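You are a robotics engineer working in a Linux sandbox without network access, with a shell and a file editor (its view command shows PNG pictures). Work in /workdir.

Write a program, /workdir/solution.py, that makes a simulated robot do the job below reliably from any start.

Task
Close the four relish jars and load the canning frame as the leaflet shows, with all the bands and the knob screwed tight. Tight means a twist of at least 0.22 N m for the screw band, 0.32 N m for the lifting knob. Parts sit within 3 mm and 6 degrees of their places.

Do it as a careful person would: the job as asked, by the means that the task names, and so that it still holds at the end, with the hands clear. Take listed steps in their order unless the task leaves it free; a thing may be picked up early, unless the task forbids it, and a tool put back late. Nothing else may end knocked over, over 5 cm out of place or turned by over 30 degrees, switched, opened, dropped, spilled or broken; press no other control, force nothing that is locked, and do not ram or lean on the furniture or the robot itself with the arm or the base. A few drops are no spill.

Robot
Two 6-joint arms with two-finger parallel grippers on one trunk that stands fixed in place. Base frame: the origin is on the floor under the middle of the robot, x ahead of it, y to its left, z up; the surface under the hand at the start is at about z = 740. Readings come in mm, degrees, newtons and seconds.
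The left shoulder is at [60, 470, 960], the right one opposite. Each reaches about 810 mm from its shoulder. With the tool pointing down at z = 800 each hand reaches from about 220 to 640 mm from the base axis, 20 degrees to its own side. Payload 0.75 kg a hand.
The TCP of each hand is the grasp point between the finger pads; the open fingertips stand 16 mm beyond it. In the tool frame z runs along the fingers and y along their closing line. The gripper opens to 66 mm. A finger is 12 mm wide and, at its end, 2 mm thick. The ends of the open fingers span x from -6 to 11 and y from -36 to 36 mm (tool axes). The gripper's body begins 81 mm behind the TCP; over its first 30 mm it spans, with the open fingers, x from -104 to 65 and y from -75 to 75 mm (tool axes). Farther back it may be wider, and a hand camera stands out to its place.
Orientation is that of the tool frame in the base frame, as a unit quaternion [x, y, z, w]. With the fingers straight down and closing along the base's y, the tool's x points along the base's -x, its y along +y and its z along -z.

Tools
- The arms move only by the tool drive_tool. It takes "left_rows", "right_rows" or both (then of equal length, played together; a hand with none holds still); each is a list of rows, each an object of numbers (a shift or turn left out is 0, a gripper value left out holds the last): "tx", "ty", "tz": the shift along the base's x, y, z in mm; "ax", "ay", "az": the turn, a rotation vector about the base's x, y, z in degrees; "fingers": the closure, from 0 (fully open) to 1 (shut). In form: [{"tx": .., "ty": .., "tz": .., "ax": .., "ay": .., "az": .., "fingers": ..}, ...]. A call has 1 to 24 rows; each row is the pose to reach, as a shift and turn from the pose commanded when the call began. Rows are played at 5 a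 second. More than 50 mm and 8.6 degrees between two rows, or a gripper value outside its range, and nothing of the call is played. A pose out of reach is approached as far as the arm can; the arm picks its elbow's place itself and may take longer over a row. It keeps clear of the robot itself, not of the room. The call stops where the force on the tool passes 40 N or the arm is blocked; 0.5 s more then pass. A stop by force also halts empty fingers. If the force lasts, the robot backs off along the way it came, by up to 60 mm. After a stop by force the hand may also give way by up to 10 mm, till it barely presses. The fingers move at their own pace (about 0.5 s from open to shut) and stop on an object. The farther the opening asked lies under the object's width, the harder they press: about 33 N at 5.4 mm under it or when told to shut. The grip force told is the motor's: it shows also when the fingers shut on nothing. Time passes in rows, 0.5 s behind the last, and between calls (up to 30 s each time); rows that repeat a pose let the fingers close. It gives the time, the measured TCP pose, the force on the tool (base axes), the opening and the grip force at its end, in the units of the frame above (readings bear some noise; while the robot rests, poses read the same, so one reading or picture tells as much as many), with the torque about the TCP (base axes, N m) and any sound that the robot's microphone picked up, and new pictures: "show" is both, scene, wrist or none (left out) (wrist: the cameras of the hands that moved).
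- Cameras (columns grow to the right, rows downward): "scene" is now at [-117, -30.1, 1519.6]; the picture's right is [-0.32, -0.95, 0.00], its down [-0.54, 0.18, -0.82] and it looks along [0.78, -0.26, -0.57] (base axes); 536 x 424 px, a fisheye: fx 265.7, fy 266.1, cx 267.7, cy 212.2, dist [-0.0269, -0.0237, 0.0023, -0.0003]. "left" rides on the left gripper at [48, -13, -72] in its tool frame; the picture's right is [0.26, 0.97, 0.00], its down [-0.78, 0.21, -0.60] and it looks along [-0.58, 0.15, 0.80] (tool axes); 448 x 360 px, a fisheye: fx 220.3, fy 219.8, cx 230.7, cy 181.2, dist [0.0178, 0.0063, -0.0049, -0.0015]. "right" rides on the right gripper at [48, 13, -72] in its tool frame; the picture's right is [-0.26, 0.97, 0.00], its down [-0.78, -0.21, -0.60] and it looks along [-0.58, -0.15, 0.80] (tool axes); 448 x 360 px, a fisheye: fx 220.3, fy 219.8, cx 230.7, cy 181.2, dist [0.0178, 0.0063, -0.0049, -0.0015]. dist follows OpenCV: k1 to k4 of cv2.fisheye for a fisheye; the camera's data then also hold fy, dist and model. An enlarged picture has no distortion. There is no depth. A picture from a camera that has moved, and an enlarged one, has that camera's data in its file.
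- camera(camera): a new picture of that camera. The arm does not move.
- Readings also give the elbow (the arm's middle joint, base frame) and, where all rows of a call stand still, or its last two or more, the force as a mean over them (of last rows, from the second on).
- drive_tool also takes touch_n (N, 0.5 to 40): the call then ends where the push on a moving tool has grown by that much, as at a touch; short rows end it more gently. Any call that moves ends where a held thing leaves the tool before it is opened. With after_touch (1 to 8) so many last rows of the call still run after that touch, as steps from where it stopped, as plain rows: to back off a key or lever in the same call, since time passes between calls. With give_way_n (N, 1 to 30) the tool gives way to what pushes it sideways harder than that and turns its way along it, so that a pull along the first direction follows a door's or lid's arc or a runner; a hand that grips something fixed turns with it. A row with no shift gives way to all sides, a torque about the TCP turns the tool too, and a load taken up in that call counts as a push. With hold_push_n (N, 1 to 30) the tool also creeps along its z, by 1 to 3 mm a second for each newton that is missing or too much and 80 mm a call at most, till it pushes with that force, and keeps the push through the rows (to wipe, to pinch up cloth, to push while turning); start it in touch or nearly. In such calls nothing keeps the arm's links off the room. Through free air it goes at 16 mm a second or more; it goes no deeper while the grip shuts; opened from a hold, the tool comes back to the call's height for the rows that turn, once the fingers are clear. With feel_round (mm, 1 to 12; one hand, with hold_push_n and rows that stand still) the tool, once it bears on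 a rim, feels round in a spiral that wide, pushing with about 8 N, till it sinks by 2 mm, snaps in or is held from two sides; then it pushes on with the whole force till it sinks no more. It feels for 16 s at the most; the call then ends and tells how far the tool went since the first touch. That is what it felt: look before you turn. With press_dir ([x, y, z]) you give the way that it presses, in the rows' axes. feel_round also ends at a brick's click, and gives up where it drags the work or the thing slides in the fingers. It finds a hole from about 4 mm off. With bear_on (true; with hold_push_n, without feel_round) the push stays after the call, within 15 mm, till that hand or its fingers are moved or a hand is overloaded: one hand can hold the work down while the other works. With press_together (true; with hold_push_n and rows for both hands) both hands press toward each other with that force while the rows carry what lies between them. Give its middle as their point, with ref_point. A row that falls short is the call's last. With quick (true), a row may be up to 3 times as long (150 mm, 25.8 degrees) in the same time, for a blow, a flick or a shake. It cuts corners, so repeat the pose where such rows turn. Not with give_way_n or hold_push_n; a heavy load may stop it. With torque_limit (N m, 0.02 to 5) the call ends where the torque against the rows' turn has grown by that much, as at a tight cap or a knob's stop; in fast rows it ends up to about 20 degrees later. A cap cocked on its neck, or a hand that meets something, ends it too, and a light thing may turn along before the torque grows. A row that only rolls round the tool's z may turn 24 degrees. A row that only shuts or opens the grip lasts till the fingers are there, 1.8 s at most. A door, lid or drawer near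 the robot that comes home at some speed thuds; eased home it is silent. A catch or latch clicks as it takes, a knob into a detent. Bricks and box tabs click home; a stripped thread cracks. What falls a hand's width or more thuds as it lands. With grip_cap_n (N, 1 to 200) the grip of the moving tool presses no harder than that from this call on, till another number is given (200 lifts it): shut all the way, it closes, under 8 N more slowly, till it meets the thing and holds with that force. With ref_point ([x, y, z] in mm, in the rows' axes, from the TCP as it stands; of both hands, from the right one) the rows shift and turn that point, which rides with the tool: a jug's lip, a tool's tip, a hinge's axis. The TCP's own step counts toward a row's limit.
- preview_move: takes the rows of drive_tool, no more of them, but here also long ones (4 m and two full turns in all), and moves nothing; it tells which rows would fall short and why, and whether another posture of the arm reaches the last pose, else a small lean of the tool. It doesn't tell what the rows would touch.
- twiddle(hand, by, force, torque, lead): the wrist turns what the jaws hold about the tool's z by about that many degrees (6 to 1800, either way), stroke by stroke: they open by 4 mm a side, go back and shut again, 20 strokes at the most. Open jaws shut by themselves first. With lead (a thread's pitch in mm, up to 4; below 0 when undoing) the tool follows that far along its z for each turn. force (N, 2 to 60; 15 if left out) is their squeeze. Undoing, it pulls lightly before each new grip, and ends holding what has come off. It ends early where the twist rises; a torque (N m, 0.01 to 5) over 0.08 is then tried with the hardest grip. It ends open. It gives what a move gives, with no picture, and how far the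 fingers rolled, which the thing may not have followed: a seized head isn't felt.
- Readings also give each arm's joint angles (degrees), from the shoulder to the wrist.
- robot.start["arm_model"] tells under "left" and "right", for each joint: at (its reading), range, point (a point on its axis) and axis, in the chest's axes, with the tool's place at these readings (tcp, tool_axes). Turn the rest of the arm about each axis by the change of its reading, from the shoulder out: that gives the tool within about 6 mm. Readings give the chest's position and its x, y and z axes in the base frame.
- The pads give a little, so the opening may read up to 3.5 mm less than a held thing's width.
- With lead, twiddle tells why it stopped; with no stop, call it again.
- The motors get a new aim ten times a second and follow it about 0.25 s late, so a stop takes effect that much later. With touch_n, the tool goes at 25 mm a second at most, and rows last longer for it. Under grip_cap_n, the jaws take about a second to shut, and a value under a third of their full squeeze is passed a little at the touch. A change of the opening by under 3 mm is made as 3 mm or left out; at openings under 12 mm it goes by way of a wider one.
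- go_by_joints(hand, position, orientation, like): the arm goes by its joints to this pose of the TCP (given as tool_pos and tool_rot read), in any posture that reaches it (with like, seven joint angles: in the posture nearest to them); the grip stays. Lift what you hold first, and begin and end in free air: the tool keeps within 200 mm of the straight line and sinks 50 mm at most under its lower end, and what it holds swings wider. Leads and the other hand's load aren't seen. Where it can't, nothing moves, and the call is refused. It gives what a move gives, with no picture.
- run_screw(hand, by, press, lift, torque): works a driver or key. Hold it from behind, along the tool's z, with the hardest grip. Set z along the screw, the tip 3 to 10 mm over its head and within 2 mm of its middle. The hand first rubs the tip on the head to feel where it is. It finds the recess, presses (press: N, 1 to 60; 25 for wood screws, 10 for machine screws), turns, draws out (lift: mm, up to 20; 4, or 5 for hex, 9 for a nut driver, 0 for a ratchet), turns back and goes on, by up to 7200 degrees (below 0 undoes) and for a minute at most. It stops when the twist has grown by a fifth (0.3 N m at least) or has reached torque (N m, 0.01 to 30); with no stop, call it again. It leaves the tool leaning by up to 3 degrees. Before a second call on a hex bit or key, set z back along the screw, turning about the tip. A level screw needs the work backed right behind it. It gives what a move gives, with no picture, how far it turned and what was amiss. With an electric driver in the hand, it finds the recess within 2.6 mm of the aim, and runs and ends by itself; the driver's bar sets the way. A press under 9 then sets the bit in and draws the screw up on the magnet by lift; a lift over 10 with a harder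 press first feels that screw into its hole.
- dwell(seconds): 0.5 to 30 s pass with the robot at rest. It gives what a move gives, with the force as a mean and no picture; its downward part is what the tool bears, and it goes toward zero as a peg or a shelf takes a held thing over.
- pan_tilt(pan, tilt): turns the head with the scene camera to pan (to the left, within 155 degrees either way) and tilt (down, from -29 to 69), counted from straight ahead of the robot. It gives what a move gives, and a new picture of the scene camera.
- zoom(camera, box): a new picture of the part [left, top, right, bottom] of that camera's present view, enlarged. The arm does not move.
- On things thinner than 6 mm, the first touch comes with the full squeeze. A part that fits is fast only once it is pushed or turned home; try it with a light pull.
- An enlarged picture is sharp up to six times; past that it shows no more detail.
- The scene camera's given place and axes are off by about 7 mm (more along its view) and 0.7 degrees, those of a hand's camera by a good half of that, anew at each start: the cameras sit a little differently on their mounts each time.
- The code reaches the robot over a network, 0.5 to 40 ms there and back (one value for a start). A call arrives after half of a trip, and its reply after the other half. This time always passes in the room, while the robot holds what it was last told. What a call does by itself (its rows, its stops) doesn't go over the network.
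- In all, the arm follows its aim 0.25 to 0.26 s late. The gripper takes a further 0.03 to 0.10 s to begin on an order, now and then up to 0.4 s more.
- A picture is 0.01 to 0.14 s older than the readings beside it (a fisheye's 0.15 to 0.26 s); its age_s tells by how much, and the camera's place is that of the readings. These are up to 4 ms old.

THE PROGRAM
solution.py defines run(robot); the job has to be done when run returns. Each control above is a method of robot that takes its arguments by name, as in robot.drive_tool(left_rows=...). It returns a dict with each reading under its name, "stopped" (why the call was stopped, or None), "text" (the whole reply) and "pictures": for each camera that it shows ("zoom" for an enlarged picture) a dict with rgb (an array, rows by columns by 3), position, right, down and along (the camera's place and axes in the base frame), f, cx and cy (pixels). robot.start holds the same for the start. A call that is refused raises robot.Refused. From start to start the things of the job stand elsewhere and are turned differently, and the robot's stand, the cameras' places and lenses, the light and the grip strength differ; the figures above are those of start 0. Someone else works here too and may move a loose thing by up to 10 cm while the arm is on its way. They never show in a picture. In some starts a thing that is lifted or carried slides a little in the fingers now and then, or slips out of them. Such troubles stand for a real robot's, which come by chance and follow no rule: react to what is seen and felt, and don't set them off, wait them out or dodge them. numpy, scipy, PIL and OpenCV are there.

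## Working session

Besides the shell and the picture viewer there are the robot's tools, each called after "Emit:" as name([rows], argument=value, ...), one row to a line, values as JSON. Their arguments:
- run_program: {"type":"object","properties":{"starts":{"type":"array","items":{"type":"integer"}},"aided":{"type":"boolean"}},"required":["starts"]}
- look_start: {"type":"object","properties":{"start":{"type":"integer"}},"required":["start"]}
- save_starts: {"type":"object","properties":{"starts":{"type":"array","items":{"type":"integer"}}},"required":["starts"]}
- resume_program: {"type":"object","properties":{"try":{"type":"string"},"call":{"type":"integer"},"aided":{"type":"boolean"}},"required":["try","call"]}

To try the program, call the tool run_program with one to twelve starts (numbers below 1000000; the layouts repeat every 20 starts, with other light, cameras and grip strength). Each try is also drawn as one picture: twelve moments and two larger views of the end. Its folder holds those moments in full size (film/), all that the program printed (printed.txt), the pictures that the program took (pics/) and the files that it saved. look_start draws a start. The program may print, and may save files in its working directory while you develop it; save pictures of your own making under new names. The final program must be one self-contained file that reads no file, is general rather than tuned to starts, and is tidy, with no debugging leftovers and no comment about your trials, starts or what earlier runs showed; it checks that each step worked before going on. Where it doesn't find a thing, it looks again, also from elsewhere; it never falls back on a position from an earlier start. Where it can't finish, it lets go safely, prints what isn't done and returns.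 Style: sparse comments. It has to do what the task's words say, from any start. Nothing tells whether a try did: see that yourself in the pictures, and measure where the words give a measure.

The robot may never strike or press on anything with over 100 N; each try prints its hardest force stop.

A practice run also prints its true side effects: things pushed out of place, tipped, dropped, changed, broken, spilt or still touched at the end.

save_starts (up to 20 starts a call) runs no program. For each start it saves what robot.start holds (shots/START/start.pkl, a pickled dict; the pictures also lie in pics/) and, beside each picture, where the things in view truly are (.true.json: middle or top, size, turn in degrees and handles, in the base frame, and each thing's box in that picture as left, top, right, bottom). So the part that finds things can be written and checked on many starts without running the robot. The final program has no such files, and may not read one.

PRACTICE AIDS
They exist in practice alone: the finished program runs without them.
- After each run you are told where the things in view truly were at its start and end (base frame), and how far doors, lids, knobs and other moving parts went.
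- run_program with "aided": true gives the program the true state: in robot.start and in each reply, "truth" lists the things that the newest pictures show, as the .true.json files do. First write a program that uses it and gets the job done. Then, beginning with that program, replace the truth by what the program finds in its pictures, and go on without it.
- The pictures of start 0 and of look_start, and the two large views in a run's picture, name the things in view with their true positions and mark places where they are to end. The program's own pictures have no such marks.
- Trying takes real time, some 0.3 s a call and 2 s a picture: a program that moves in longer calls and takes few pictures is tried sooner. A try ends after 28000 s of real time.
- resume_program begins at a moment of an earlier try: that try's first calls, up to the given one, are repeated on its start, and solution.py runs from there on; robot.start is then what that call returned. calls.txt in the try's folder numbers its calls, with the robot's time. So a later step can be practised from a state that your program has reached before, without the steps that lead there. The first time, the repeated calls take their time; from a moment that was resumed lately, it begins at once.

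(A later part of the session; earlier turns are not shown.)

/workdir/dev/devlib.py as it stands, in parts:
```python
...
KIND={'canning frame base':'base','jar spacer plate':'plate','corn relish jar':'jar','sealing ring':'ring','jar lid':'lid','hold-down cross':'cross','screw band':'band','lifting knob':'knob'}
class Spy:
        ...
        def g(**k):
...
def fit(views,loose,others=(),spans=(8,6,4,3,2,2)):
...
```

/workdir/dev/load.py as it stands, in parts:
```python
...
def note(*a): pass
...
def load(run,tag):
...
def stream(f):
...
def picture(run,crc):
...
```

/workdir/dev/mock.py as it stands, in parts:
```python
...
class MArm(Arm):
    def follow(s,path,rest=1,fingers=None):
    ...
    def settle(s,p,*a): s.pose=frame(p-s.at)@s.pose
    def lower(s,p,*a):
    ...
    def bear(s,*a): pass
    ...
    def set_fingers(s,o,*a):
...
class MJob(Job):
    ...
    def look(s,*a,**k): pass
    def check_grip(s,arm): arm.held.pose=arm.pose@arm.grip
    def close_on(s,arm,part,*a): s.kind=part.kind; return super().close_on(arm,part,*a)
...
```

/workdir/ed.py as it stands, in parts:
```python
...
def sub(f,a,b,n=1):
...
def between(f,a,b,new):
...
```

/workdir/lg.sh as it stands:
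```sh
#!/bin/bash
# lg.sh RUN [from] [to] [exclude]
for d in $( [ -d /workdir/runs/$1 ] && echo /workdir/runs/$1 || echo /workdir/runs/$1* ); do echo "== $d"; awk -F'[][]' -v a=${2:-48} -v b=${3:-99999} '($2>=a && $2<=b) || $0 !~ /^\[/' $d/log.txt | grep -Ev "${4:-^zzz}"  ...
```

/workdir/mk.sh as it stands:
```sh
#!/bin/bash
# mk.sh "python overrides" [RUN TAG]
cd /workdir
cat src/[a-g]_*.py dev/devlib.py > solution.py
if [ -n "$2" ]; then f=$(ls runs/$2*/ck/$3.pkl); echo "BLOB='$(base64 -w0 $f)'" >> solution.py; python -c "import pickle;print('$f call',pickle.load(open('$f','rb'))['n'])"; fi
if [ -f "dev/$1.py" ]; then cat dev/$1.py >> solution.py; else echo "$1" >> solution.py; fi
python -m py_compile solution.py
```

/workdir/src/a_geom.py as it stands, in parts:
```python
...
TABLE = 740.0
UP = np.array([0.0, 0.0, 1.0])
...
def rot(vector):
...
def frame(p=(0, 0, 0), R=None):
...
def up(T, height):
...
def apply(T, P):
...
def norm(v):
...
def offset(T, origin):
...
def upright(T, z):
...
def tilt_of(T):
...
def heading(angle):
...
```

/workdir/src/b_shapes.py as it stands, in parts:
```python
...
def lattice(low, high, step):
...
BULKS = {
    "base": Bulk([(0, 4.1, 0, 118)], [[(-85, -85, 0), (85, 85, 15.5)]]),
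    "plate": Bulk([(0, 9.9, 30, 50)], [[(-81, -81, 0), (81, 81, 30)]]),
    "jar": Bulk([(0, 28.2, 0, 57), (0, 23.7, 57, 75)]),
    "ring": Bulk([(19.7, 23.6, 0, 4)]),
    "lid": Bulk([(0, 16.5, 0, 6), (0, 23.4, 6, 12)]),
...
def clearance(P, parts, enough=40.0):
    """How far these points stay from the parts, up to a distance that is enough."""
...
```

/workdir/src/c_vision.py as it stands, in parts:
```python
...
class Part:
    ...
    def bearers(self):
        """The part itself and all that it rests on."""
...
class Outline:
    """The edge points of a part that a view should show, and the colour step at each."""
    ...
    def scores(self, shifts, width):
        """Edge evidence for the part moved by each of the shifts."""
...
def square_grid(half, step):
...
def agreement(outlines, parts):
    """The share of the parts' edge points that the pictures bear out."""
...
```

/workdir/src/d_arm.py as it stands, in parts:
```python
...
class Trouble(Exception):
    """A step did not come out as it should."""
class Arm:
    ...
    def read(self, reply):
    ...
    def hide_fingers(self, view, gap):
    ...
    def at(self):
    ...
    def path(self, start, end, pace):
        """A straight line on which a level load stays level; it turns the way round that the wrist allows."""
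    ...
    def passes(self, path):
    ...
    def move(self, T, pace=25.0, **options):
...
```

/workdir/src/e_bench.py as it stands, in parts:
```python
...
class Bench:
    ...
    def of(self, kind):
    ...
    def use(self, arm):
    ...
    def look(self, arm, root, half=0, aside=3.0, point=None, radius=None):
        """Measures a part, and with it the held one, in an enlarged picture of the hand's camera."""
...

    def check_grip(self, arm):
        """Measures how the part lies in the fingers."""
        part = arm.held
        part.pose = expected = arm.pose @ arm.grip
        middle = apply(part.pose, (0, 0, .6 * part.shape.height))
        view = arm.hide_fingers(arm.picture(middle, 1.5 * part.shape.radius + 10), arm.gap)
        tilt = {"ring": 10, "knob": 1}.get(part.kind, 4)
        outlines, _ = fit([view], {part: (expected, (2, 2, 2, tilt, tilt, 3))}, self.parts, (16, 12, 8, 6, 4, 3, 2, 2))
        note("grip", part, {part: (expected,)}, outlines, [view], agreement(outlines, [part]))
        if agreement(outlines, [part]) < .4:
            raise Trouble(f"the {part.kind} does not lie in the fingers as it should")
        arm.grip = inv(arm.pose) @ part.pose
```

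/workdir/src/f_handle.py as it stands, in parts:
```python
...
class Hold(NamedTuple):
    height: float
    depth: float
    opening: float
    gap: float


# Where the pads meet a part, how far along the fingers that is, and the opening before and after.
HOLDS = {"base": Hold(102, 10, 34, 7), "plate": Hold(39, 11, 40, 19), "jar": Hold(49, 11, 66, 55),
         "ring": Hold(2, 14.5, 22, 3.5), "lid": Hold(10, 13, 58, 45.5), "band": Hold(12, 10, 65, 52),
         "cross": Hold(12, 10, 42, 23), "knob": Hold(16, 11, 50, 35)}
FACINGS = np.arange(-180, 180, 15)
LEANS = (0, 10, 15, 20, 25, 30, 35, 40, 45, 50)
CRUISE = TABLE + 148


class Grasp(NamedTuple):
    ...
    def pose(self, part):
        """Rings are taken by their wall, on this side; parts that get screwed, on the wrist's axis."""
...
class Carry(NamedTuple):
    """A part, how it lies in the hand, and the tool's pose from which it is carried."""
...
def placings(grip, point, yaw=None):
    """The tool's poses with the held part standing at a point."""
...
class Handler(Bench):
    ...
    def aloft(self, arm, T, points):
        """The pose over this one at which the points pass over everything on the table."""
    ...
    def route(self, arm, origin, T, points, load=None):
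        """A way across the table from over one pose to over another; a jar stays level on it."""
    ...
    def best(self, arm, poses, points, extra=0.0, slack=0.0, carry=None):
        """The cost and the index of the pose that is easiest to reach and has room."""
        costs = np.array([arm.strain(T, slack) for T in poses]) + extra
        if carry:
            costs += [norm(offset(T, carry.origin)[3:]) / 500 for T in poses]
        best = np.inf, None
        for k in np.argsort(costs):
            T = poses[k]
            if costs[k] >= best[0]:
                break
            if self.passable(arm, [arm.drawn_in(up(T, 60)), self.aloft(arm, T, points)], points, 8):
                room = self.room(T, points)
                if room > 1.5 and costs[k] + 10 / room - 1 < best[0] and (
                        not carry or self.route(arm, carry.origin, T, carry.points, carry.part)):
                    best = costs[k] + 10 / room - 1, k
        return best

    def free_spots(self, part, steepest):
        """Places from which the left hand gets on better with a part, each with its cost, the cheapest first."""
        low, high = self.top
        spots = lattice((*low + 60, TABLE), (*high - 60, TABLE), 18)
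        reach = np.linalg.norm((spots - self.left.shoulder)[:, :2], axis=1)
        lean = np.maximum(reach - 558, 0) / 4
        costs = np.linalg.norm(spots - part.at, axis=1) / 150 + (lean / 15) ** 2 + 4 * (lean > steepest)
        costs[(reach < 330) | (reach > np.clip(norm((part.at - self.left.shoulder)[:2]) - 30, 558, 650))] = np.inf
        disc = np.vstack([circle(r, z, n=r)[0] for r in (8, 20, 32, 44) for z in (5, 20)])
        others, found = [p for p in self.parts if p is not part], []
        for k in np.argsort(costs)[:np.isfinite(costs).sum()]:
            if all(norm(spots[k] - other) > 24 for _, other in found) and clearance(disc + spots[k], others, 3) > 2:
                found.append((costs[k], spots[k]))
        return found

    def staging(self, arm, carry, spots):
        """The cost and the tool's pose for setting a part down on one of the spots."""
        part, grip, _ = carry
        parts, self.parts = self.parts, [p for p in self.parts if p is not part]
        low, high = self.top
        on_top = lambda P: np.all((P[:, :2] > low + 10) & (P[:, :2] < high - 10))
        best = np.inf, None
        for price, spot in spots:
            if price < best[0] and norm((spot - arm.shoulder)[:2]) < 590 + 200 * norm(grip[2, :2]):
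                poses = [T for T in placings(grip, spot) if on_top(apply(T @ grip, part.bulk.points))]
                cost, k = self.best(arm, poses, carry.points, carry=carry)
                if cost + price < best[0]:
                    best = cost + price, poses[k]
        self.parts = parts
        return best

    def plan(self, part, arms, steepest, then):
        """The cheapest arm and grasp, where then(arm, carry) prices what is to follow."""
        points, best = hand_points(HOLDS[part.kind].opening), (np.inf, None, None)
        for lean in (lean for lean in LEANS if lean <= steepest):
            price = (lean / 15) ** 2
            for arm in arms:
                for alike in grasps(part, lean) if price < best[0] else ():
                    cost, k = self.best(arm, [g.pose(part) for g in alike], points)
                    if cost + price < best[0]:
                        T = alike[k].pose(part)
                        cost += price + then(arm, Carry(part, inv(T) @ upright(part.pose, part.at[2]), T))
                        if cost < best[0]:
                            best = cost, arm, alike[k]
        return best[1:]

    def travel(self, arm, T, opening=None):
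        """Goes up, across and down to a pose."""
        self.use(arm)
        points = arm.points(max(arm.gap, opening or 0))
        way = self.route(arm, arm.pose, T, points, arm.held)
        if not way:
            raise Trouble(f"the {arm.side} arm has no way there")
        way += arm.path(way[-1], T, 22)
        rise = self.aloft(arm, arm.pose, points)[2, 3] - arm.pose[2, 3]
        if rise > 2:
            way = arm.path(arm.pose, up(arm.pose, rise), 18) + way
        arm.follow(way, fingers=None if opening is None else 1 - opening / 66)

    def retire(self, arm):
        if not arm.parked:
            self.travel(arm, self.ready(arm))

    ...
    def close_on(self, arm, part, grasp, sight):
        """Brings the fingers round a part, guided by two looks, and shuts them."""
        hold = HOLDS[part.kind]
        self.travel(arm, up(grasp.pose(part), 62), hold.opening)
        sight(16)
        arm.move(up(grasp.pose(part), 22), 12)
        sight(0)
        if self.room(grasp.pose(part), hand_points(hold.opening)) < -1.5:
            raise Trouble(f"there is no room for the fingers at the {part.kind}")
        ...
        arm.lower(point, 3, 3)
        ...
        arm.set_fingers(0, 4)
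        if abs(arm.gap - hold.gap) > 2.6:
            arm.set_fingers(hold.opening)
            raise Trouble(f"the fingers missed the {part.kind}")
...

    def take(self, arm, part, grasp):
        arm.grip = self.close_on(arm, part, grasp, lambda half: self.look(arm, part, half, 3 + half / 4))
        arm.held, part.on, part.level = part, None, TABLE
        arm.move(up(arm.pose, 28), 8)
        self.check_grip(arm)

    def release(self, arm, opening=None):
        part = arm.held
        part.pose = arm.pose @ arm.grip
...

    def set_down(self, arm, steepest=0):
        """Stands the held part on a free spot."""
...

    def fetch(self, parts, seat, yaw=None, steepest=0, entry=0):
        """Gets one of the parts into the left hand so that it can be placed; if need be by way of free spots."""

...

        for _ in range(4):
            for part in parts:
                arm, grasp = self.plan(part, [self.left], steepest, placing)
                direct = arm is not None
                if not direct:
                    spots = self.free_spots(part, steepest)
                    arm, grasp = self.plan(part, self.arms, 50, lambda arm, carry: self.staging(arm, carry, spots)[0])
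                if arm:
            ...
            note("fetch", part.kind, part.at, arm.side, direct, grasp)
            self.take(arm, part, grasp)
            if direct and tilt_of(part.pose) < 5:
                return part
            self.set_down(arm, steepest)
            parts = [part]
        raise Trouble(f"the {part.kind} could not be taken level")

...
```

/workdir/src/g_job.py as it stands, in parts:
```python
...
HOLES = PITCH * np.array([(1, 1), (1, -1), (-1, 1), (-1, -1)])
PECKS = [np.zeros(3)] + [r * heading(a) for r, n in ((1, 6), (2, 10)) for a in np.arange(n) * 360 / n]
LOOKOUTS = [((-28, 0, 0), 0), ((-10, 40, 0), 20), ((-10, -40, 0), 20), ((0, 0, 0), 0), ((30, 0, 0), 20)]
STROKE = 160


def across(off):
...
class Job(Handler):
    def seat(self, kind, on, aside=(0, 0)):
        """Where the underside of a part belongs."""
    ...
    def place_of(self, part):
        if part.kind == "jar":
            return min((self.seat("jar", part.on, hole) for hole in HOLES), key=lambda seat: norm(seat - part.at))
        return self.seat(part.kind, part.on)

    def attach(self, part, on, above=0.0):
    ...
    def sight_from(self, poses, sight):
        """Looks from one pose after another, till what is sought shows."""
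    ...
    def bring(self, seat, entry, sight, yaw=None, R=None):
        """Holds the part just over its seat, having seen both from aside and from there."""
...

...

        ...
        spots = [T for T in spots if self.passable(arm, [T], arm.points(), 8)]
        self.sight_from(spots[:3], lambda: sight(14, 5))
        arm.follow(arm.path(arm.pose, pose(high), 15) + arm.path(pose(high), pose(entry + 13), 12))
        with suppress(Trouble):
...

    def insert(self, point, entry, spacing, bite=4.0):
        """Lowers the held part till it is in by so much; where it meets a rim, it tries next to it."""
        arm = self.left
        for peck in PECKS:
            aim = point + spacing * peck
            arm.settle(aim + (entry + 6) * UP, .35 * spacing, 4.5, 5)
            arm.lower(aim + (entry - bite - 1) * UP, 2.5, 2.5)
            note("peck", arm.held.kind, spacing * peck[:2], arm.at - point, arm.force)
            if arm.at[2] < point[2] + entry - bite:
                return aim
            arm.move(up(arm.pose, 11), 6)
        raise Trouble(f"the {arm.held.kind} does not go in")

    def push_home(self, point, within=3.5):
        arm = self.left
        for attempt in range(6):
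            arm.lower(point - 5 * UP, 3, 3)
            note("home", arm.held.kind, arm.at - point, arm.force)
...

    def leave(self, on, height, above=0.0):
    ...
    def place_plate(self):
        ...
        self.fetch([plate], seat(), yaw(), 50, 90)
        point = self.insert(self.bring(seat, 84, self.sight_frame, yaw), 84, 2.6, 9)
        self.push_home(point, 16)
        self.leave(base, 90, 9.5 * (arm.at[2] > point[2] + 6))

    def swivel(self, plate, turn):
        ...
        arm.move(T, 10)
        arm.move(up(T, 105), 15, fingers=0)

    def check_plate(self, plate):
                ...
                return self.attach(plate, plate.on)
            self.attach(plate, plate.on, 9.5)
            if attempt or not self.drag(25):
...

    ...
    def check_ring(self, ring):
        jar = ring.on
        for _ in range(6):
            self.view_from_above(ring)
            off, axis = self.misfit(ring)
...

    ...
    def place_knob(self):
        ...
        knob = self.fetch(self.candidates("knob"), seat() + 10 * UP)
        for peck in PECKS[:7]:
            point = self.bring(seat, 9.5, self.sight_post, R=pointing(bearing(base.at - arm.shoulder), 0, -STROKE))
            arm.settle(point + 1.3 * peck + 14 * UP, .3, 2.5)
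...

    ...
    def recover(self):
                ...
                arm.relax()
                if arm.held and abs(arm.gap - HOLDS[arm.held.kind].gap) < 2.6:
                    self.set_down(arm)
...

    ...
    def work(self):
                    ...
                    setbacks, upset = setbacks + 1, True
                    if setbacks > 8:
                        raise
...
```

```bash
cd /workdir; cat > tmp/moved.py <<'E'
exec(open('dev/load.py').read())
for run in sorted(glob.glob('runs/06[1-4]*')):
    f=run+'/fits.pkl'
    if not os.path.exists(f): continue
    try: R_=stream(f)
    except Exception as e: print(run,e); continue
    out=[]
    for r in R_:
        if 'close_on' in r['stack'] or 'look' in r['stack']:
            k,T,l,o=r['parts'][0]
            c=[t for t in r['truth'] if KIND.get(t['name'])==k]
            if c:
                d=min(norm(np.array(t['centre'][:2])-T[:2,3]) for t in c)
                if d>22: out.append(f"{r['n']}:{k}:{d:.0f}")
    print(run,len(R_),out[:8])
E
python tmp/moved.py; grep -l -i "someone\|moved by" runs/*/*.txt | head; ls runs/064_start13
```

```text
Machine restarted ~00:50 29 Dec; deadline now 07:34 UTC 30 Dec
Knob: catch at underside z115.4 (118.6 on tip), ~1760deg to seat, grip holds >0.63Nm; eccentric grip drags frame (059 ck s4 1740, end 1744)
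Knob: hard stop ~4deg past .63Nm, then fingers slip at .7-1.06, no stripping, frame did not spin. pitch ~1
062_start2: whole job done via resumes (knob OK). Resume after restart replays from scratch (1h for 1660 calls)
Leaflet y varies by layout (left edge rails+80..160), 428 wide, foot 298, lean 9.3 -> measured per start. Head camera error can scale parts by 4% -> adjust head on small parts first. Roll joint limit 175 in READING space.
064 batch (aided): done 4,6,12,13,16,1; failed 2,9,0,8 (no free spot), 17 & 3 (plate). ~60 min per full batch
runs/064_start0 87 []
runs/064_start1 196 ['1021:band:687', '1023:band:687', '1048:band:367', '1050:band:367', '1207:band:774', '1209:band:774', '1232:band:370', '1234:band:370']
runs/064_start12 182 ['951:band:722', '953:band:722', '976:band:413', '978:band:412', '1148:band:840', '1150:band:840', '1172:band:395', '1174:band:395']
runs/064_start13 201 ['435:ring:97', '1086:band:136', '1088:band:136', '1109:band:347', '1111:band:347', '1367:band:764', '1369:band:763', '1392:band:416']
runs/064_start16 190 ['1005:band:610', '1007:band:609', '1030:band:388', '1032:band:388', '1162:band:681', '1164:band:681', '1188:band:388', '1190:band:388']
runs/064_start17 19 []
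runs/064_start2 66 []
runs/064_start3 25 []
runs/064_start4 211 ['446:base:53', '458:base:53', '460:base:54', '472:base:90', '474:ring:37', '476:ring:37', '965:band:308', '967:band:309']
runs/064_start6 193 ['1086:band:511', '1088:band:512', '1108:band:420', '1110:band:420', '1240:band:634', '1242:band:634', '1264:band:420', '1266:band:420']
runs/064_start8 87 []
runs/064_start9 103 []
calls.txt
ck
dbg
film
film.png
fits.pkl
log.txt
pics
printed.txt
solution.py
trace.pkl
```

```bash
cd /workdir; ./lg.sh 064_start4 412 480 'JUDGE|CHECK|STOP|TEXT|dragged' | cut -c1-170
```

```text
== /workdir/runs/064_start4
[415] at grasp ring G(-30,0,0,1) [0.1 -0.1 0.4] [-1.6 1.2 6.9]
[418] grip ring 1.00 [1.2 0.9 -0.4 0. ] err [6.3 2.9 -0.5] tilt 3/1 [2.5 23. 17.1]
[419] TROUBLE stopped in row 8 (left hand): the held thing left the tool; the commanded pose is now the md one ['place_ring', 'bring', 'sight_from', 'travel', 'follow', '
[427] stock [1, 4, 4, 1, 4, 1, 4, 1]
[427] drag [523.4 398.2 740. ] [0. 50. 0.] left G(0,0,0,0) [array([0., 50., 0.])]
[430] m base 0.79 [0.6 0.7 0.1 0.1] err [4.8 4.5 0.1] yaw 0.7
[432] m base 0.77 [0.1 -0.6 0.1 -0.1] err [5.1 4. 0.1] yaw 0.6
[439] at grasp base G(0,0,0,0) [0.1 0. -0.2] [0.6 -0.8 2.2]
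[446] m base 0.78 [0.3 0.7 1.2 0.8] err [5.2 53.4 1.2] yaw 1.4
[446] fetch ring [482.7 298.4 744.6] left True G(0,0,0,-1)
[448] m ring 0.04 [-1.3 -1.3 -0. -0. ] err [9.6 -3.6 -5.6] tilt 27/153
[448] TROUBLE the ring is not where it was ['place_ring', 'fetch', 'take', 'close_on', '<lambda>', 'look']
[455] stock [1, 4, 4, 1, 4, 1, 4, 1]
[455] drag [522.9 447.1 740. ] [0. 40. 0.] left G(0,0,0,0) [array([0., 40., 0.])]
[458] m base 0.79 [0.9 0.9 0. 0.2] err [4.6 53.7 -0. ] yaw 1.7
[460] m base 0.75 [0.2 -0.4 -0. 0. ] err [4.8 53.3 -0. ] yaw 1.7
[465] at grasp base G(0,0,0,0) [-0.6 -0.5 0.4] [0.6 -0.3 2.1]
[472] m base 0.79 [0.3 1.3 0.2 0.6] err [3.9 90.4 0.2] yaw 2.3
[472] fetch ring [477.4 328.3 741.7] left True G(-15,0,0,1)
[474] m ring 1.00 [0.7 -0.1 -2.1 -0. ] err [6.3 36.3 -10.3] tilt 1/153
[476] m ring 1.00 [0.1 -0.4 -0.1 -0. ] err [6.4 35.9 -10.4] tilt 1/153
```

```bash
cd /workdir; for r in 064_start13 064_start4 064_start6 064_start1 064_start12 064_start16; do echo == $r; grep -E "at grasp lid|lid down|sits lid|TROUBLE the lid|pinch" runs/$r/log.txt | awk '/at grasp/{g=$0} /lid down/{sub(/.*\) /,"",g); sub(/\] \[.*/,"]",g); printf "\n%s grasp %s down %s %s %s %s", $1, g, $4,$5,$6,$7} /sits lid/{printf " | sits %s %s %s %s",$4,$5,$6,$7} /TROUBLE/{printf " TROUBLE"}' | cut -c1-200; echo; done; ./lg.sh 064_start13 795 822 'JUDGE|CHECK' | cut -c1-170;  ./lg.sh 064_start4 820 845 'JUDGE|CHECK' | cut -c1-170
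```

```text
== 064_start13

[620] grasp [ 0.1  0.5 -1.6] down [ 0.6 -0.7 2.9] | sits [ 0.1 -0.7 0.4]
[670] grasp [ 0.3  0.7 -0.3] down [ 1. -0.6 1.4] | sits [ 0.4 -0.3 1.7] | sits [ 0.4 -0.3 1.7] | sits [ 0.5 -0.3 1.5] | sits [ 0.4 -0.3 1.5]
[771] grasp [-0.2 -0.3 -1. ] down [ 1.7 -0.6 2.3] | sits [ 0.4 -0.4 0.9] | sits [ 0.5 -0.5 0.6] | sits [ 0.4 -0.6 0.5] | sits [ 0.5 -0.6 0.8] TROUBLE
[853] grasp [-0.4  0.2  0.2] down [0.1 0.1 1. ] | sits [ 0.1 -0.3 0.5]
[918] grasp [-1.1  0.4 -0.8] down [2.6 0.4 1.5] [-1.1 | sits [ 0.4 -0.3 0.7]

== 064_start4

[645] grasp [ 0.7 -0.8  0.3] down [1.5 0.2 1.6] [1.2 | sits [ 0.3 -0.1 1.
[715] grasp [-1.   0.8 -1.3] down [ 1.5 -0. 4. | sits [-0.4 -0.3 0.7] [0.5
[794] grasp [-0.4  0.8 -1.6] down [1.3 0.3 4.2] [-2.1 | sits [-0.4 0.4 2.5] [ | sits [-0.5 0.3 2.3] [ | sits [-0.4 0.3 2.4] [ | sits [-0.5 0.3 2. ] TROUBLE
[876] grasp [ 0.3 -0.2 -0.6] down [ 0.6 -0.2 0.7] | sits [0.3 0.1 0.5] [
[950] grasp [-0.1 -0.3 -1.2] down [ 1.1 -0. 3.7] | sits [ 0.4 -0.4 0.5]

== 064_start6

[718] grasp [-0.9  1.9 -2.1] down [ 0.6 -0.6 2.6] | sits [ 0.4 -0.6 -0.1]
[794] grasp [ 0.8 -0.4 -0. ] down [ 1.3 -0.8 5.3] | sits [-0.5 -0.1 1.3] [-0.4
[867] grasp [ 0.8 -1.4  0.1] down [0.9 0.2 3.8] [-3.4 | sits [-0.6 -0.1 1.7] [-0.5
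[941] grasp [-1.   1.9  0.1] down [-0.3 -0.3 1.8] [-4. | sits [ 0.1 -0.3 0.6]

== 064_start1

[613] grasp [-1.3  0.8 -3.4] down [ 1.4 -0.5 3.9] | sits [ 0.3 -0.3 2.9]
[681] grasp [-1.3  0.3 -3. ] down [ 0.6 -0. 5.8] | sits [ 0.1 -0.2 3.1]
[754] grasp [-0.2 -0.1 -0.4] down [ 1.3 -0.5 2.9] | sits [ 0.3 -0.8 1.
[825] grasp [-0.1  0.1 -2.7] down [ 0.7 -0.8 4.5] | sits [-5. 1. 0.2] [ | sits [-0.1 -0.7 1. ]

== 064_start12

[532] grasp [-0.1  0.5  0. ] down [ 0.7 -0.4 0.7] | sits [-0. -0.2 0.7] [0.8
[613] grasp [ 0.6 -1.2  0.3] down [ 1.3 -0.3 1.1] | sits [-0.9 -0.2 0.6] [2.2
[685] grasp [-0.7  1.  -1. ] down [ 0.4 -0.1 0.5] | sits [-0.3 -0.2 0.7] [0.3
[761] grasp [-0.   1.  -1.3] down [ 0.8 -0.1 0. | sits [0.5 0. 1. ]

== 064_start16

[613] grasp [-1.3  0.7 -2.6] down [ 0.8 -0.5 2.1] | sits [-0.6 -0.3 1.6] [1.4
[679] grasp [-1.4  1.9 -2.9] down [ 1. -0.7 2.9] | sits [ 0.1 -0.5 1.3]
[763] grasp [-1.3  1.5 -3.3] down [ 1.5 -0.7 4. | sits [-0.7 -0.6 1.1] [1.1
[833] grasp [-0.4  0.4 -1.3] down [ 0.6 -0.8 2.1] | sits [ 0.4 -0.9 1.1]

== /workdir/runs/064_start13
[798] touch [0.6 -0.2 1.8] [-0.3 0.3 7.1]
[801] m lid 0.99 [-0.5 0.5 0.2 2.2] err [2.4 6.1 0.8] tilt 2/0
[801] sits lid [0.4 -0.6 0.5] [-0.1 2.2]
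[807] touch [0.9 0.4 1.8] [1.1 -1. 10.6]
[810] m lid 0.98 [-0.1 0.2 1.1 -0.4] err [2.3 5.3 1.6] tilt 2/0
[810] sits lid [0.5 -0.6 0.8] [-0.7 2.1]
[817] touch [0.3 0.2 1.9] [-3.7 2.2 5.2]
[818] TROUBLE the lid does not sit as it should ['check_lid', 'detach']
== /workdir/runs/064_start4
[831] touch [0.5 0.1 2.4] [-2.3 -0.3 10.3]
[834] m lid 0.98 [-0.1 0. 0.4 -1.6] err [4.2 4.5 1.8] tilt 4/4
[834] sits lid [-0.5 0.3 2. ] [2.1 -3.4]
[841] touch [0.6 0.1 2.2] [-0.6 -0.2 12.1]
[842] TROUBLE the lid does not sit as it should ['check_lid', 'detach']
```

```bash
cd /workdir; cat ed.py; cp -r src tmp/src_064; cat > tmp/p1.py <<'E'
from ed import *
sub('f','"ring": Hold(2, 14.5, 22, 3.5)','"ring": Hold(2, 14.5, 22, 3)')
sub('f','"cross": Hold(12, 10, 42, 23)','"cross": Hold(13.5, 10, 42, 23)')
sub('f','''    opening: float
    gap: float

''','''    opening: float
    gap: float

    def fits(self, gap):
        return abs(gap - self.gap) < min(2.6, .47 * self.gap)

''')
sub('f','''    def free_spots(self, part, steepest):
        """Places from which the left hand gets on better with a part, each with its cost, the cheapest first."""''',
'''    def free_spots(self, part, steepest=0, farthest=np.inf):
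        """Places for a part, each with what it costs the left hand to get on from there, the cheapest first."""''')
sub('f','''costs[(reach < 330) | (reach > np.clip(norm((part.at - self.left.shoulder)[:2]) - 30, 558, 650))] = np.inf''',
'''costs[(reach < 330) | (reach > farthest)] = np.inf''')
sub('f','''    def staging(self, arm, carry, spots):''','''    def staging(self, arm, carry, spots, slack=0.0):''')
sub('f','''        best = np.inf, None
        for price, spot in spots:''','''        best, tips_below = (np.inf, None), max(0, -apply(inv(grip), carry.points)[:, 2].min())
        for price, spot in spots:''')
sub('f','''                poses = [T for T in placings(grip, spot) if on_top(apply(T @ grip, part.bulk.points))]
                cost, k = self.best(arm, poses, carry.points, carry=carry)''','''                poses = [T for T in placings(grip, spot + tips_below * UP) if on_top(apply(T @ grip, part.bulk.points))]
                cost, k = self.best(arm, poses, carry.points, slack=slack, carry=carry)''')
sub('f','''                    cost, k = self.best(arm, [g.pose(part) for g in alike], points)
''','''                    poses = [g.pose(part) for g in alike]
                    on_rail = [part.kind == "ring" and clearance(apply(T, JAWS), self.of("rails"), 1) < .5 for T in poses]
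                    cost, k = self.best(arm, poses, points, 3 * np.array(on_rail))
''')
sub('f','''                        T = alike[k].pose(part)
''','''                        T = poses[k]
''')
sub('f','''CRUISE = TABLE + 148
''','''CRUISE = TABLE + 148
JAWS = lattice((-2.5, -5, 16), (9, 5, 20), 4)
''')
between('f','    def travel(','    def retire(','''    def skim(self, arm, way, points):
        """Brings a way down as far as the things under it allow, so that a load that slips does not fall far."""
        others, lowest = [p for p in self.parts if p is not arm.held], []
        for T in way[:-1]:
            while (apply(T, points)[:, 2].min() > TABLE + 50 and arm.passes([up(T, -10)])
                   and clearance(apply(up(T, -10), points), others, 29) > 28):
                T = up(T, -10)
            lowest.append(T)
        spots = np.array([T[:3, 3] for T in (arm.pose, *lowest, way[-1])])
        low = [arm.pose]
        for T in way[:-1]:
            height = np.max(spots[:, 2] - np.linalg.norm((spots - T[:3, 3])[:, :2], axis=1))
            T = up(T, min(0, height - T[2, 3]))
            if norm(offset(T, low[-1])) > 3:
                low.append(T)
        return low[1:] + way[-1:]

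    def travel(self, arm, T, opening=None):
        """Goes up, across and down to a pose."""
        self.use(arm)
        points = arm.points(max(arm.gap, opening or 0))
        way = self.route(arm, arm.pose, T, points, arm.held)
        if not way:
            raise Trouble(f"the {arm.side} arm has no way there")
        way += arm.path(way[-1], T, 22)
        rise = self.aloft(arm, arm.pose, points)[2, 3] - arm.pose[2, 3]
        if rise > 2:
            way = arm.path(arm.pose, up(arm.pose, rise), 18) + way
        if arm.held:
            way = self.skim(arm, way, points)
        arm.follow(way, fingers=None if opening is None else 1 - opening / 66)

''')
sub('f','''        if abs(arm.gap - hold.gap) > 2.6:
            arm.set_fingers(hold.opening)''','''        if not hold.fits(arm.gap):
            arm.set_fingers(hold.opening)''')
sub('g','''        if abs(arm.gap - hold.gap) > 2.6:''','''        if not hold.fits(arm.gap):''')
between('f','    def take(','    def release(','''    def take(self, arm, part, grasp):
        """Lifts a part; tells whether it lies well in the fingers."""
        grip = self.close_on(arm, part, grasp, lambda half: self.look(arm, part, half, 3 + half / 4))
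        arm.move(up(arm.pose, 28), 8)
        arm.held, arm.grip, part.on, part.level = part, grip, None, TABLE
        return self.check_grip(arm) < 4.5 and tilt_of(part.pose) < 5

''')
between('f','    def set_down(','    def fetch(','''    def set_down(self, arm, spots=()):
        """Stands the held part on one of these spots, or on any that is free."""
        part, grip = arm.held, arm.grip
        part.pose = arm.pose @ grip
        if part.kind == "ring":
            grip = inv(arm.pose) @ upright(part.pose, apply(part.pose, BULKS["ring"].points)[:, 2].min())
        _, T = self.staging(arm, Carry(part, grip, arm.pose), [*spots, *self.free_spots(part)], .5)
        if T is None:
            raise Trouble(f"there is no free spot for the {part.kind}")
        self.travel(arm, up(T, 30))
        point = apply(T, arm.tip)
        arm.lower(point - 7 * UP, 3, 2.5)
        note("set down", part.kind, arm.at - point, arm.force)
        arm.bear(1)
        self.release(arm)
        part.pose = upright(part.pose, TABLE)
        arm.move(up(arm.pose, 30), 10)

''')
sub('f','''                direct = arm is not None
                if not direct:
                    spots = self.free_spots(part, steepest)
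''','''                direct, spots = arm is not None, []
                if not direct:
                    nearer = np.clip(norm((part.at - self.left.shoulder)[:2]) - 30, 558, 700)
                    spots = self.free_spots(part, steepest, nearer)
''')
sub('f','''            self.take(arm, part, grasp)
            if direct and tilt_of(part.pose) < 5:
                return part
            self.set_down(arm, steepest)
''','''            if self.take(arm, part, grasp) and direct:
                return part
            self.set_down(arm, spots)
''')
sub('f','for _ in range(4):\n            for part in parts:','for _ in range(6):\n            for part in parts:')

between('e','    def check_grip(','XXXX','''    def check_grip(self, arm):
        """Measures how the part lies in the fingers; tells how far it has slid toward their tips."""
        part = arm.held
        part.pose = expected = arm.pose @ arm.grip
        middle = apply(part.pose, (0, 0, .6 * part.shape.height))
        view = arm.hide_fingers(arm.picture(middle, 1.5 * part.shape.radius + 14), arm.gap)
        tilt, outline = {"ring": 10, "knob": 1}.get(part.kind, 4), Outline(view, part, self.parts)
        starts = [expected]
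        if len(outline) > 8:
            slides = lattice((-14, 0, -4), (14, 0, 22), 1.5) @ arm.pose[:3, :3].T
            starts.append(frame(slides[outline.scores(slides, 3).argmax()]) @ expected)
        best = .4, None
        for start, handicap in zip(starts, (0, .05)):
            part.pose = start
            outlines, _ = fit([view], {part: (start, (2, 2, 2, tilt, tilt, 3))}, self.parts, (16, 12, 8, 6, 4, 3, 2, 2))
            note("grip", part, {part: (expected,)}, outlines, [view], agreement(outlines, [part]))
            if agreement(outlines, [part]) - handicap > best[0]:
                best = agreement(outlines, [part]), part.pose
        if best[1] is None:
            raise Trouble(f"the {part.kind} does not lie in the fingers as it should")
        part.pose = best[1]
        arm.grip = inv(arm.pose) @ part.pose
        return (part.at - expected[:3, 3]) @ arm.pose[:3, 2]
''')
E
python - <<'E'
import re
print(open('/workdir/ed.py').read())
E
```

```text
import glob
def sub(f,a,b,n=1):
    f=glob.glob(f'/workdir/src/{f}_*.py')[0] if len(f)==1 else f
    s=open(f).read(); assert a in s,(f,a); open(f,'w').write(s.replace(a,b,n))
def between(f,a,b,new):
    f=glob.glob(f'/workdir/src/{f}_*.py')[0] if len(f)==1 else f
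    s=open(f).read(); i=s.index(a); j=s.index(b,i+1) if b else len(s); open(f,'w').write(s[:i]+new+s[j:])
import glob
def sub(f,a,b,n=1):
    f=glob.glob(f'/workdir/src/{f}_*.py')[0] if len(f)==1 else f
    s=open(f).read(); assert a in s,(f,a); open(f,'w').write(s.replace(a,b,n))
def between(f,a,b,new):
    f=glob.glob(f'/workdir/src/{f}_*.py')[0] if len(f)==1 else f
    s=open(f).read(); i=s.index(a); j=s.index(b,i+1) if b else len(s); open(f,'w').write(s[:i]+new+s[j:])
```

```bash
cd /workdir; sed -i "s/'    def check_grip(','XXXX'/'    def check_grip(',None/" tmp/p1.py; cat >> tmp/p1.py <<'E'
between('g','    def insert(','    def push_home(','''    def insert(self, point, entry, spacing, bite=4.0):
        """Lowers the held part till it is in by so much; where it meets a rim, it tries the nearest spot that is left."""
        arm, tried, drift = self.left, [], np.zeros(3)
        spots = sorted(square_grid(4 * spacing, spacing / 4), key=norm)
        for _ in range(20):
            spot = next(s for s in spots if all(norm(s - other) > .8 * spacing for other in tried))
            arm.settle(point + spot + (entry + (13 if tried else 6)) * UP, .35 * spacing, 4.5, 5)
            arm.lower(point + spot - drift + (entry - bite - 1) * UP, 2.5, 2.5)
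            note("peck", arm.held.kind, spot[:2], arm.at - point, arm.force)
            tried.append((arm.at - point) * (1, 1, 0))
            if arm.at[2] < point[2] + entry - bite:
                return point + tried[-1]
            drift = np.clip(drift + .4 * (tried[-1] - spot), -2, 2)
            arm.move(up(arm.pose, 15), 6)
        raise Trouble(f"the {arm.held.kind} does not go in")

''')
sub('g','''        self.sight_from(spots[:3], lambda: sight(14, 5))
''','''        self.sight_from(spots[:3], lambda: (self.check_grip(arm), sight(14, 5)))
''')
sub('g','''PECKS = [np.zeros(3)] + [r * heading(a) for r, n in ((1, 6), (2, 10)) for a in np.arange(n) * 360 / n]
''','')
sub('g','''        for peck in PECKS[:7]:
''','''        for peck in [np.zeros(3)] + [heading(a) for a in range(0, 360, 60)]:
''')
sub('g','''        point = self.insert(self.bring(seat, 84, self.sight_frame, yaw), 84, 2.6, 9)
        self.push_home(point, 16)
        self.leave(base, 90, 9.5 * (arm.at[2] > point[2] + 6))''','''        point = self.insert(self.bring(seat, 90, self.sight_frame, yaw), 86, 2.2, 10)
        self.push_home(point, 16)
        self.leave(base, 90, RIM * (arm.at[2] > point[2] + 6))''')
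sub('g','self.attach(plate, plate.on, 9.5)','self.attach(plate, plate.on, RIM)')
sub('g','STROKE = 160\n','STROKE = 160\nRIM = 11.5\n')
sub('g','''        arm.move(up(T, 105), 15, fingers=0)
''','''        arm.move(up(T, 60), 15)
        arm.move(up(T, 105), 15, fingers=0)
''')
sub('g','''                if arm.held and abs(arm.gap - HOLDS[arm.held.kind].gap) < 2.6:''','''                if arm.held and arm.gap > 1.5:''')
sub('g','''            return min((self.seat("jar", part.on, hole) for hole in HOLES), key=lambda seat: norm(seat - part.at))
''','''            seats = [np.mean([self.seat("jar", on, at) for on, at in zip(part.bearers[1:], pair)], 0)
                     for pair in zip(HOLES, HOLES @ rot((0, 0, 0))[:2, :2])]
            return min(seats, key=lambda seat: norm(seat - part.at))
''')
sub('g','''            seats = [np.mean([self.seat("jar", on, at) for on, at in zip(part.bearers[1:], pair)], 0)
                     for pair in zip(HOLES, HOLES @ rot((0, 0, 0))[:2, :2])]
            return min(seats, key=lambda seat: norm(seat - part.at))
''','''            nearest = lambda on: min((self.seat("jar", on, hole) for hole in HOLES), key=lambda p: norm(p - part.at))
            return (nearest(part.on) + nearest(part.on.on)) / 2
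''')
sub('g','if setbacks > 8:','if setbacks > 12:')
sub('dev/mock.py',"def check_grip(s,arm): arm.held.pose=arm.pose@arm.grip","def check_grip(s,arm): arm.held.pose=arm.pose@arm.grip; return 0")
E
python tmp/p1.py && ./mk.sh "G['max']=6" && ./lg.sh 064_start17 135 215 'JUDGE|CHECK|STOP|TEXT|dragged' | cut -c1-170; ./lg.sh 064_start3 136 182 'JUDGE|CHECK|STOP|TEXT|dragged' | cut -c1-170; ls runs/064_start17/ck
```

```text
== /workdir/runs/064_start17
[136] peck plate [0. 0.] [-0.2 0.1 72.9] [0. 0.6 1.2]
[141] home plate [3.6 -2.9 14. ] [-7.6 7.5 9. ]
[146] m plate 0.97 [-5.1 -1.8 4.3 6.4] err [2. 11.1 1.8] tilt 1/0 yaw 0.6
[146] sits plate [1.1 -2.2 13.6] [-0.3 -0.6]
[146] plate yaw 5.96
[146] drag [571.8 -7.5 740. ] [-10. 210. 0.] left G(-45,40,0,0) [array([-10., 210., 0.])]
[149] m base 0.80 [-1.4 1.3 3.5 0.3] err [0.4 13.5 3.5] yaw 0.9
[151] m base 0.79 [0. -0.3 3.1 0.2] err [0.5 13. 3.1] yaw 1.1
[156] at grasp base G(-45,40,0,0) [-0. 0.3 -0.6] [1.4 -0.8 0.5]
[164] m base 0.76 [-1.7 -3. 4.1 4.4] err [-3.7 12.2 4.1] yaw 1.5
[165] m plate 0.86 [-2. -0.1 4.4 -0. ] err [-1.8 10.7 1.9] yaw 0.9
[165] sits plate [-0.6 0.4 12.7] [0.1 0.2]
[165] plate yaw 5.59
[171] swivel -9.59 23.77 30.62 [-5.2 2.3 1.2]
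[174] m plate 0.96 [-0.8 0.2 5.7 0.3] err [-1.5 10.8 3.2] yaw 1.2
[174] sits plate [-0.6 0.5 13. ] [0.1 0. ]
[174] plate yaw 6.7
[181] swivel -11.7 23.81 31.23 [-5.7 -0.1 2.7]
[184] m plate 0.96 [-0.3 0.6 5. -0.1] err [-1.7 10.4 2.5] yaw 1.1
[184] sits plate [0.5 0.1 12.8] [0.1 0. ]
[184] plate yaw 6.62
[191] swivel -12.62 23.79 31.47 [-5. -0.8 2. ]
[194] m plate 0.95 [-1.1 0.5 5.1 -0. ] err [-1.9 10. 2.6] yaw 1.0
[194] sits plate [-0.2 0.3 12.7] [0. -0.]
[194] plate yaw 6.52
[201] swivel -13.52 23.79 32.41 [-4.8 -0.3 1.7]
[203] TROUBLE the plate does not sit as it should ['check_plate', 'detach']
[210] stock [1, 4, 4, 1, 4, 1, 4, 1]
[210] TROUBLE the plate is out of reach ['place_plate', 'fetch']
== /workdir/runs/064_start3
[136] peck plate [-2.6 0. ] [-2.1 0. 72.6] [3.4 -0.1 0.3]
[140] home plate [0.6 -0.4 11.6] [-6. 6.9 8.3]
[145] m plate 0.86 [1. -4. 3.1 4.9] err [2.3 9.2 0.6] yaw 0.4
[145] sits plate [0.2 0.3 12.3] [-0. -0.2]
[145] plate yaw 6.48
[145] drag [586. 62.9 740. ] [-40. 250. 0.] left G(-45,35,0,0) [array([30, 0, 0]), array([-40., 250., 0.])]
[147] m base 0.79 [-0.9 0.7 3. -0.2] err [2.2 9.6 3. ] yaw -0.3
[149] m base 0.79 [0. 0.5 2.7 0.2] err [2.4 9.9 2.7] yaw -0.1
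[155] at grasp base G(-45,35,0,0) [-0.9 0.8 -1.2] [-0.9 0.8 1.8]
[166] m base 0.80 [-1.8 2.4 5.1 0. ] err [0.7 10. 5.1] yaw 0.9
[167] m plate 0.82 [-2.1 1.9 4.9 -0.1] err [0.9 8.6 2.4] yaw 0.3
[167] sits plate [-0.5 0.9 11.9] [0.1 -0.1]
[167] plate yaw 7.09
[174] swivel -11.09 19.47 29.53 [6.8 -3.2 -1.3]
[177] m plate 0.28 [0.5 0.2 -4.7 -2.2] err [6.4 14.9 -101.4] tilt 8/0 yaw 0.1
[179] m base 0.23 [-2.9 0.3 -1.2 0.8] err [-1.5 9.1 -1.2] yaw 1.0
[179] TROUBLE the base is not where it was ['check_plate', 'misfit', 'look_at_frame', 'look']
begun.pkl
end.pkl
```

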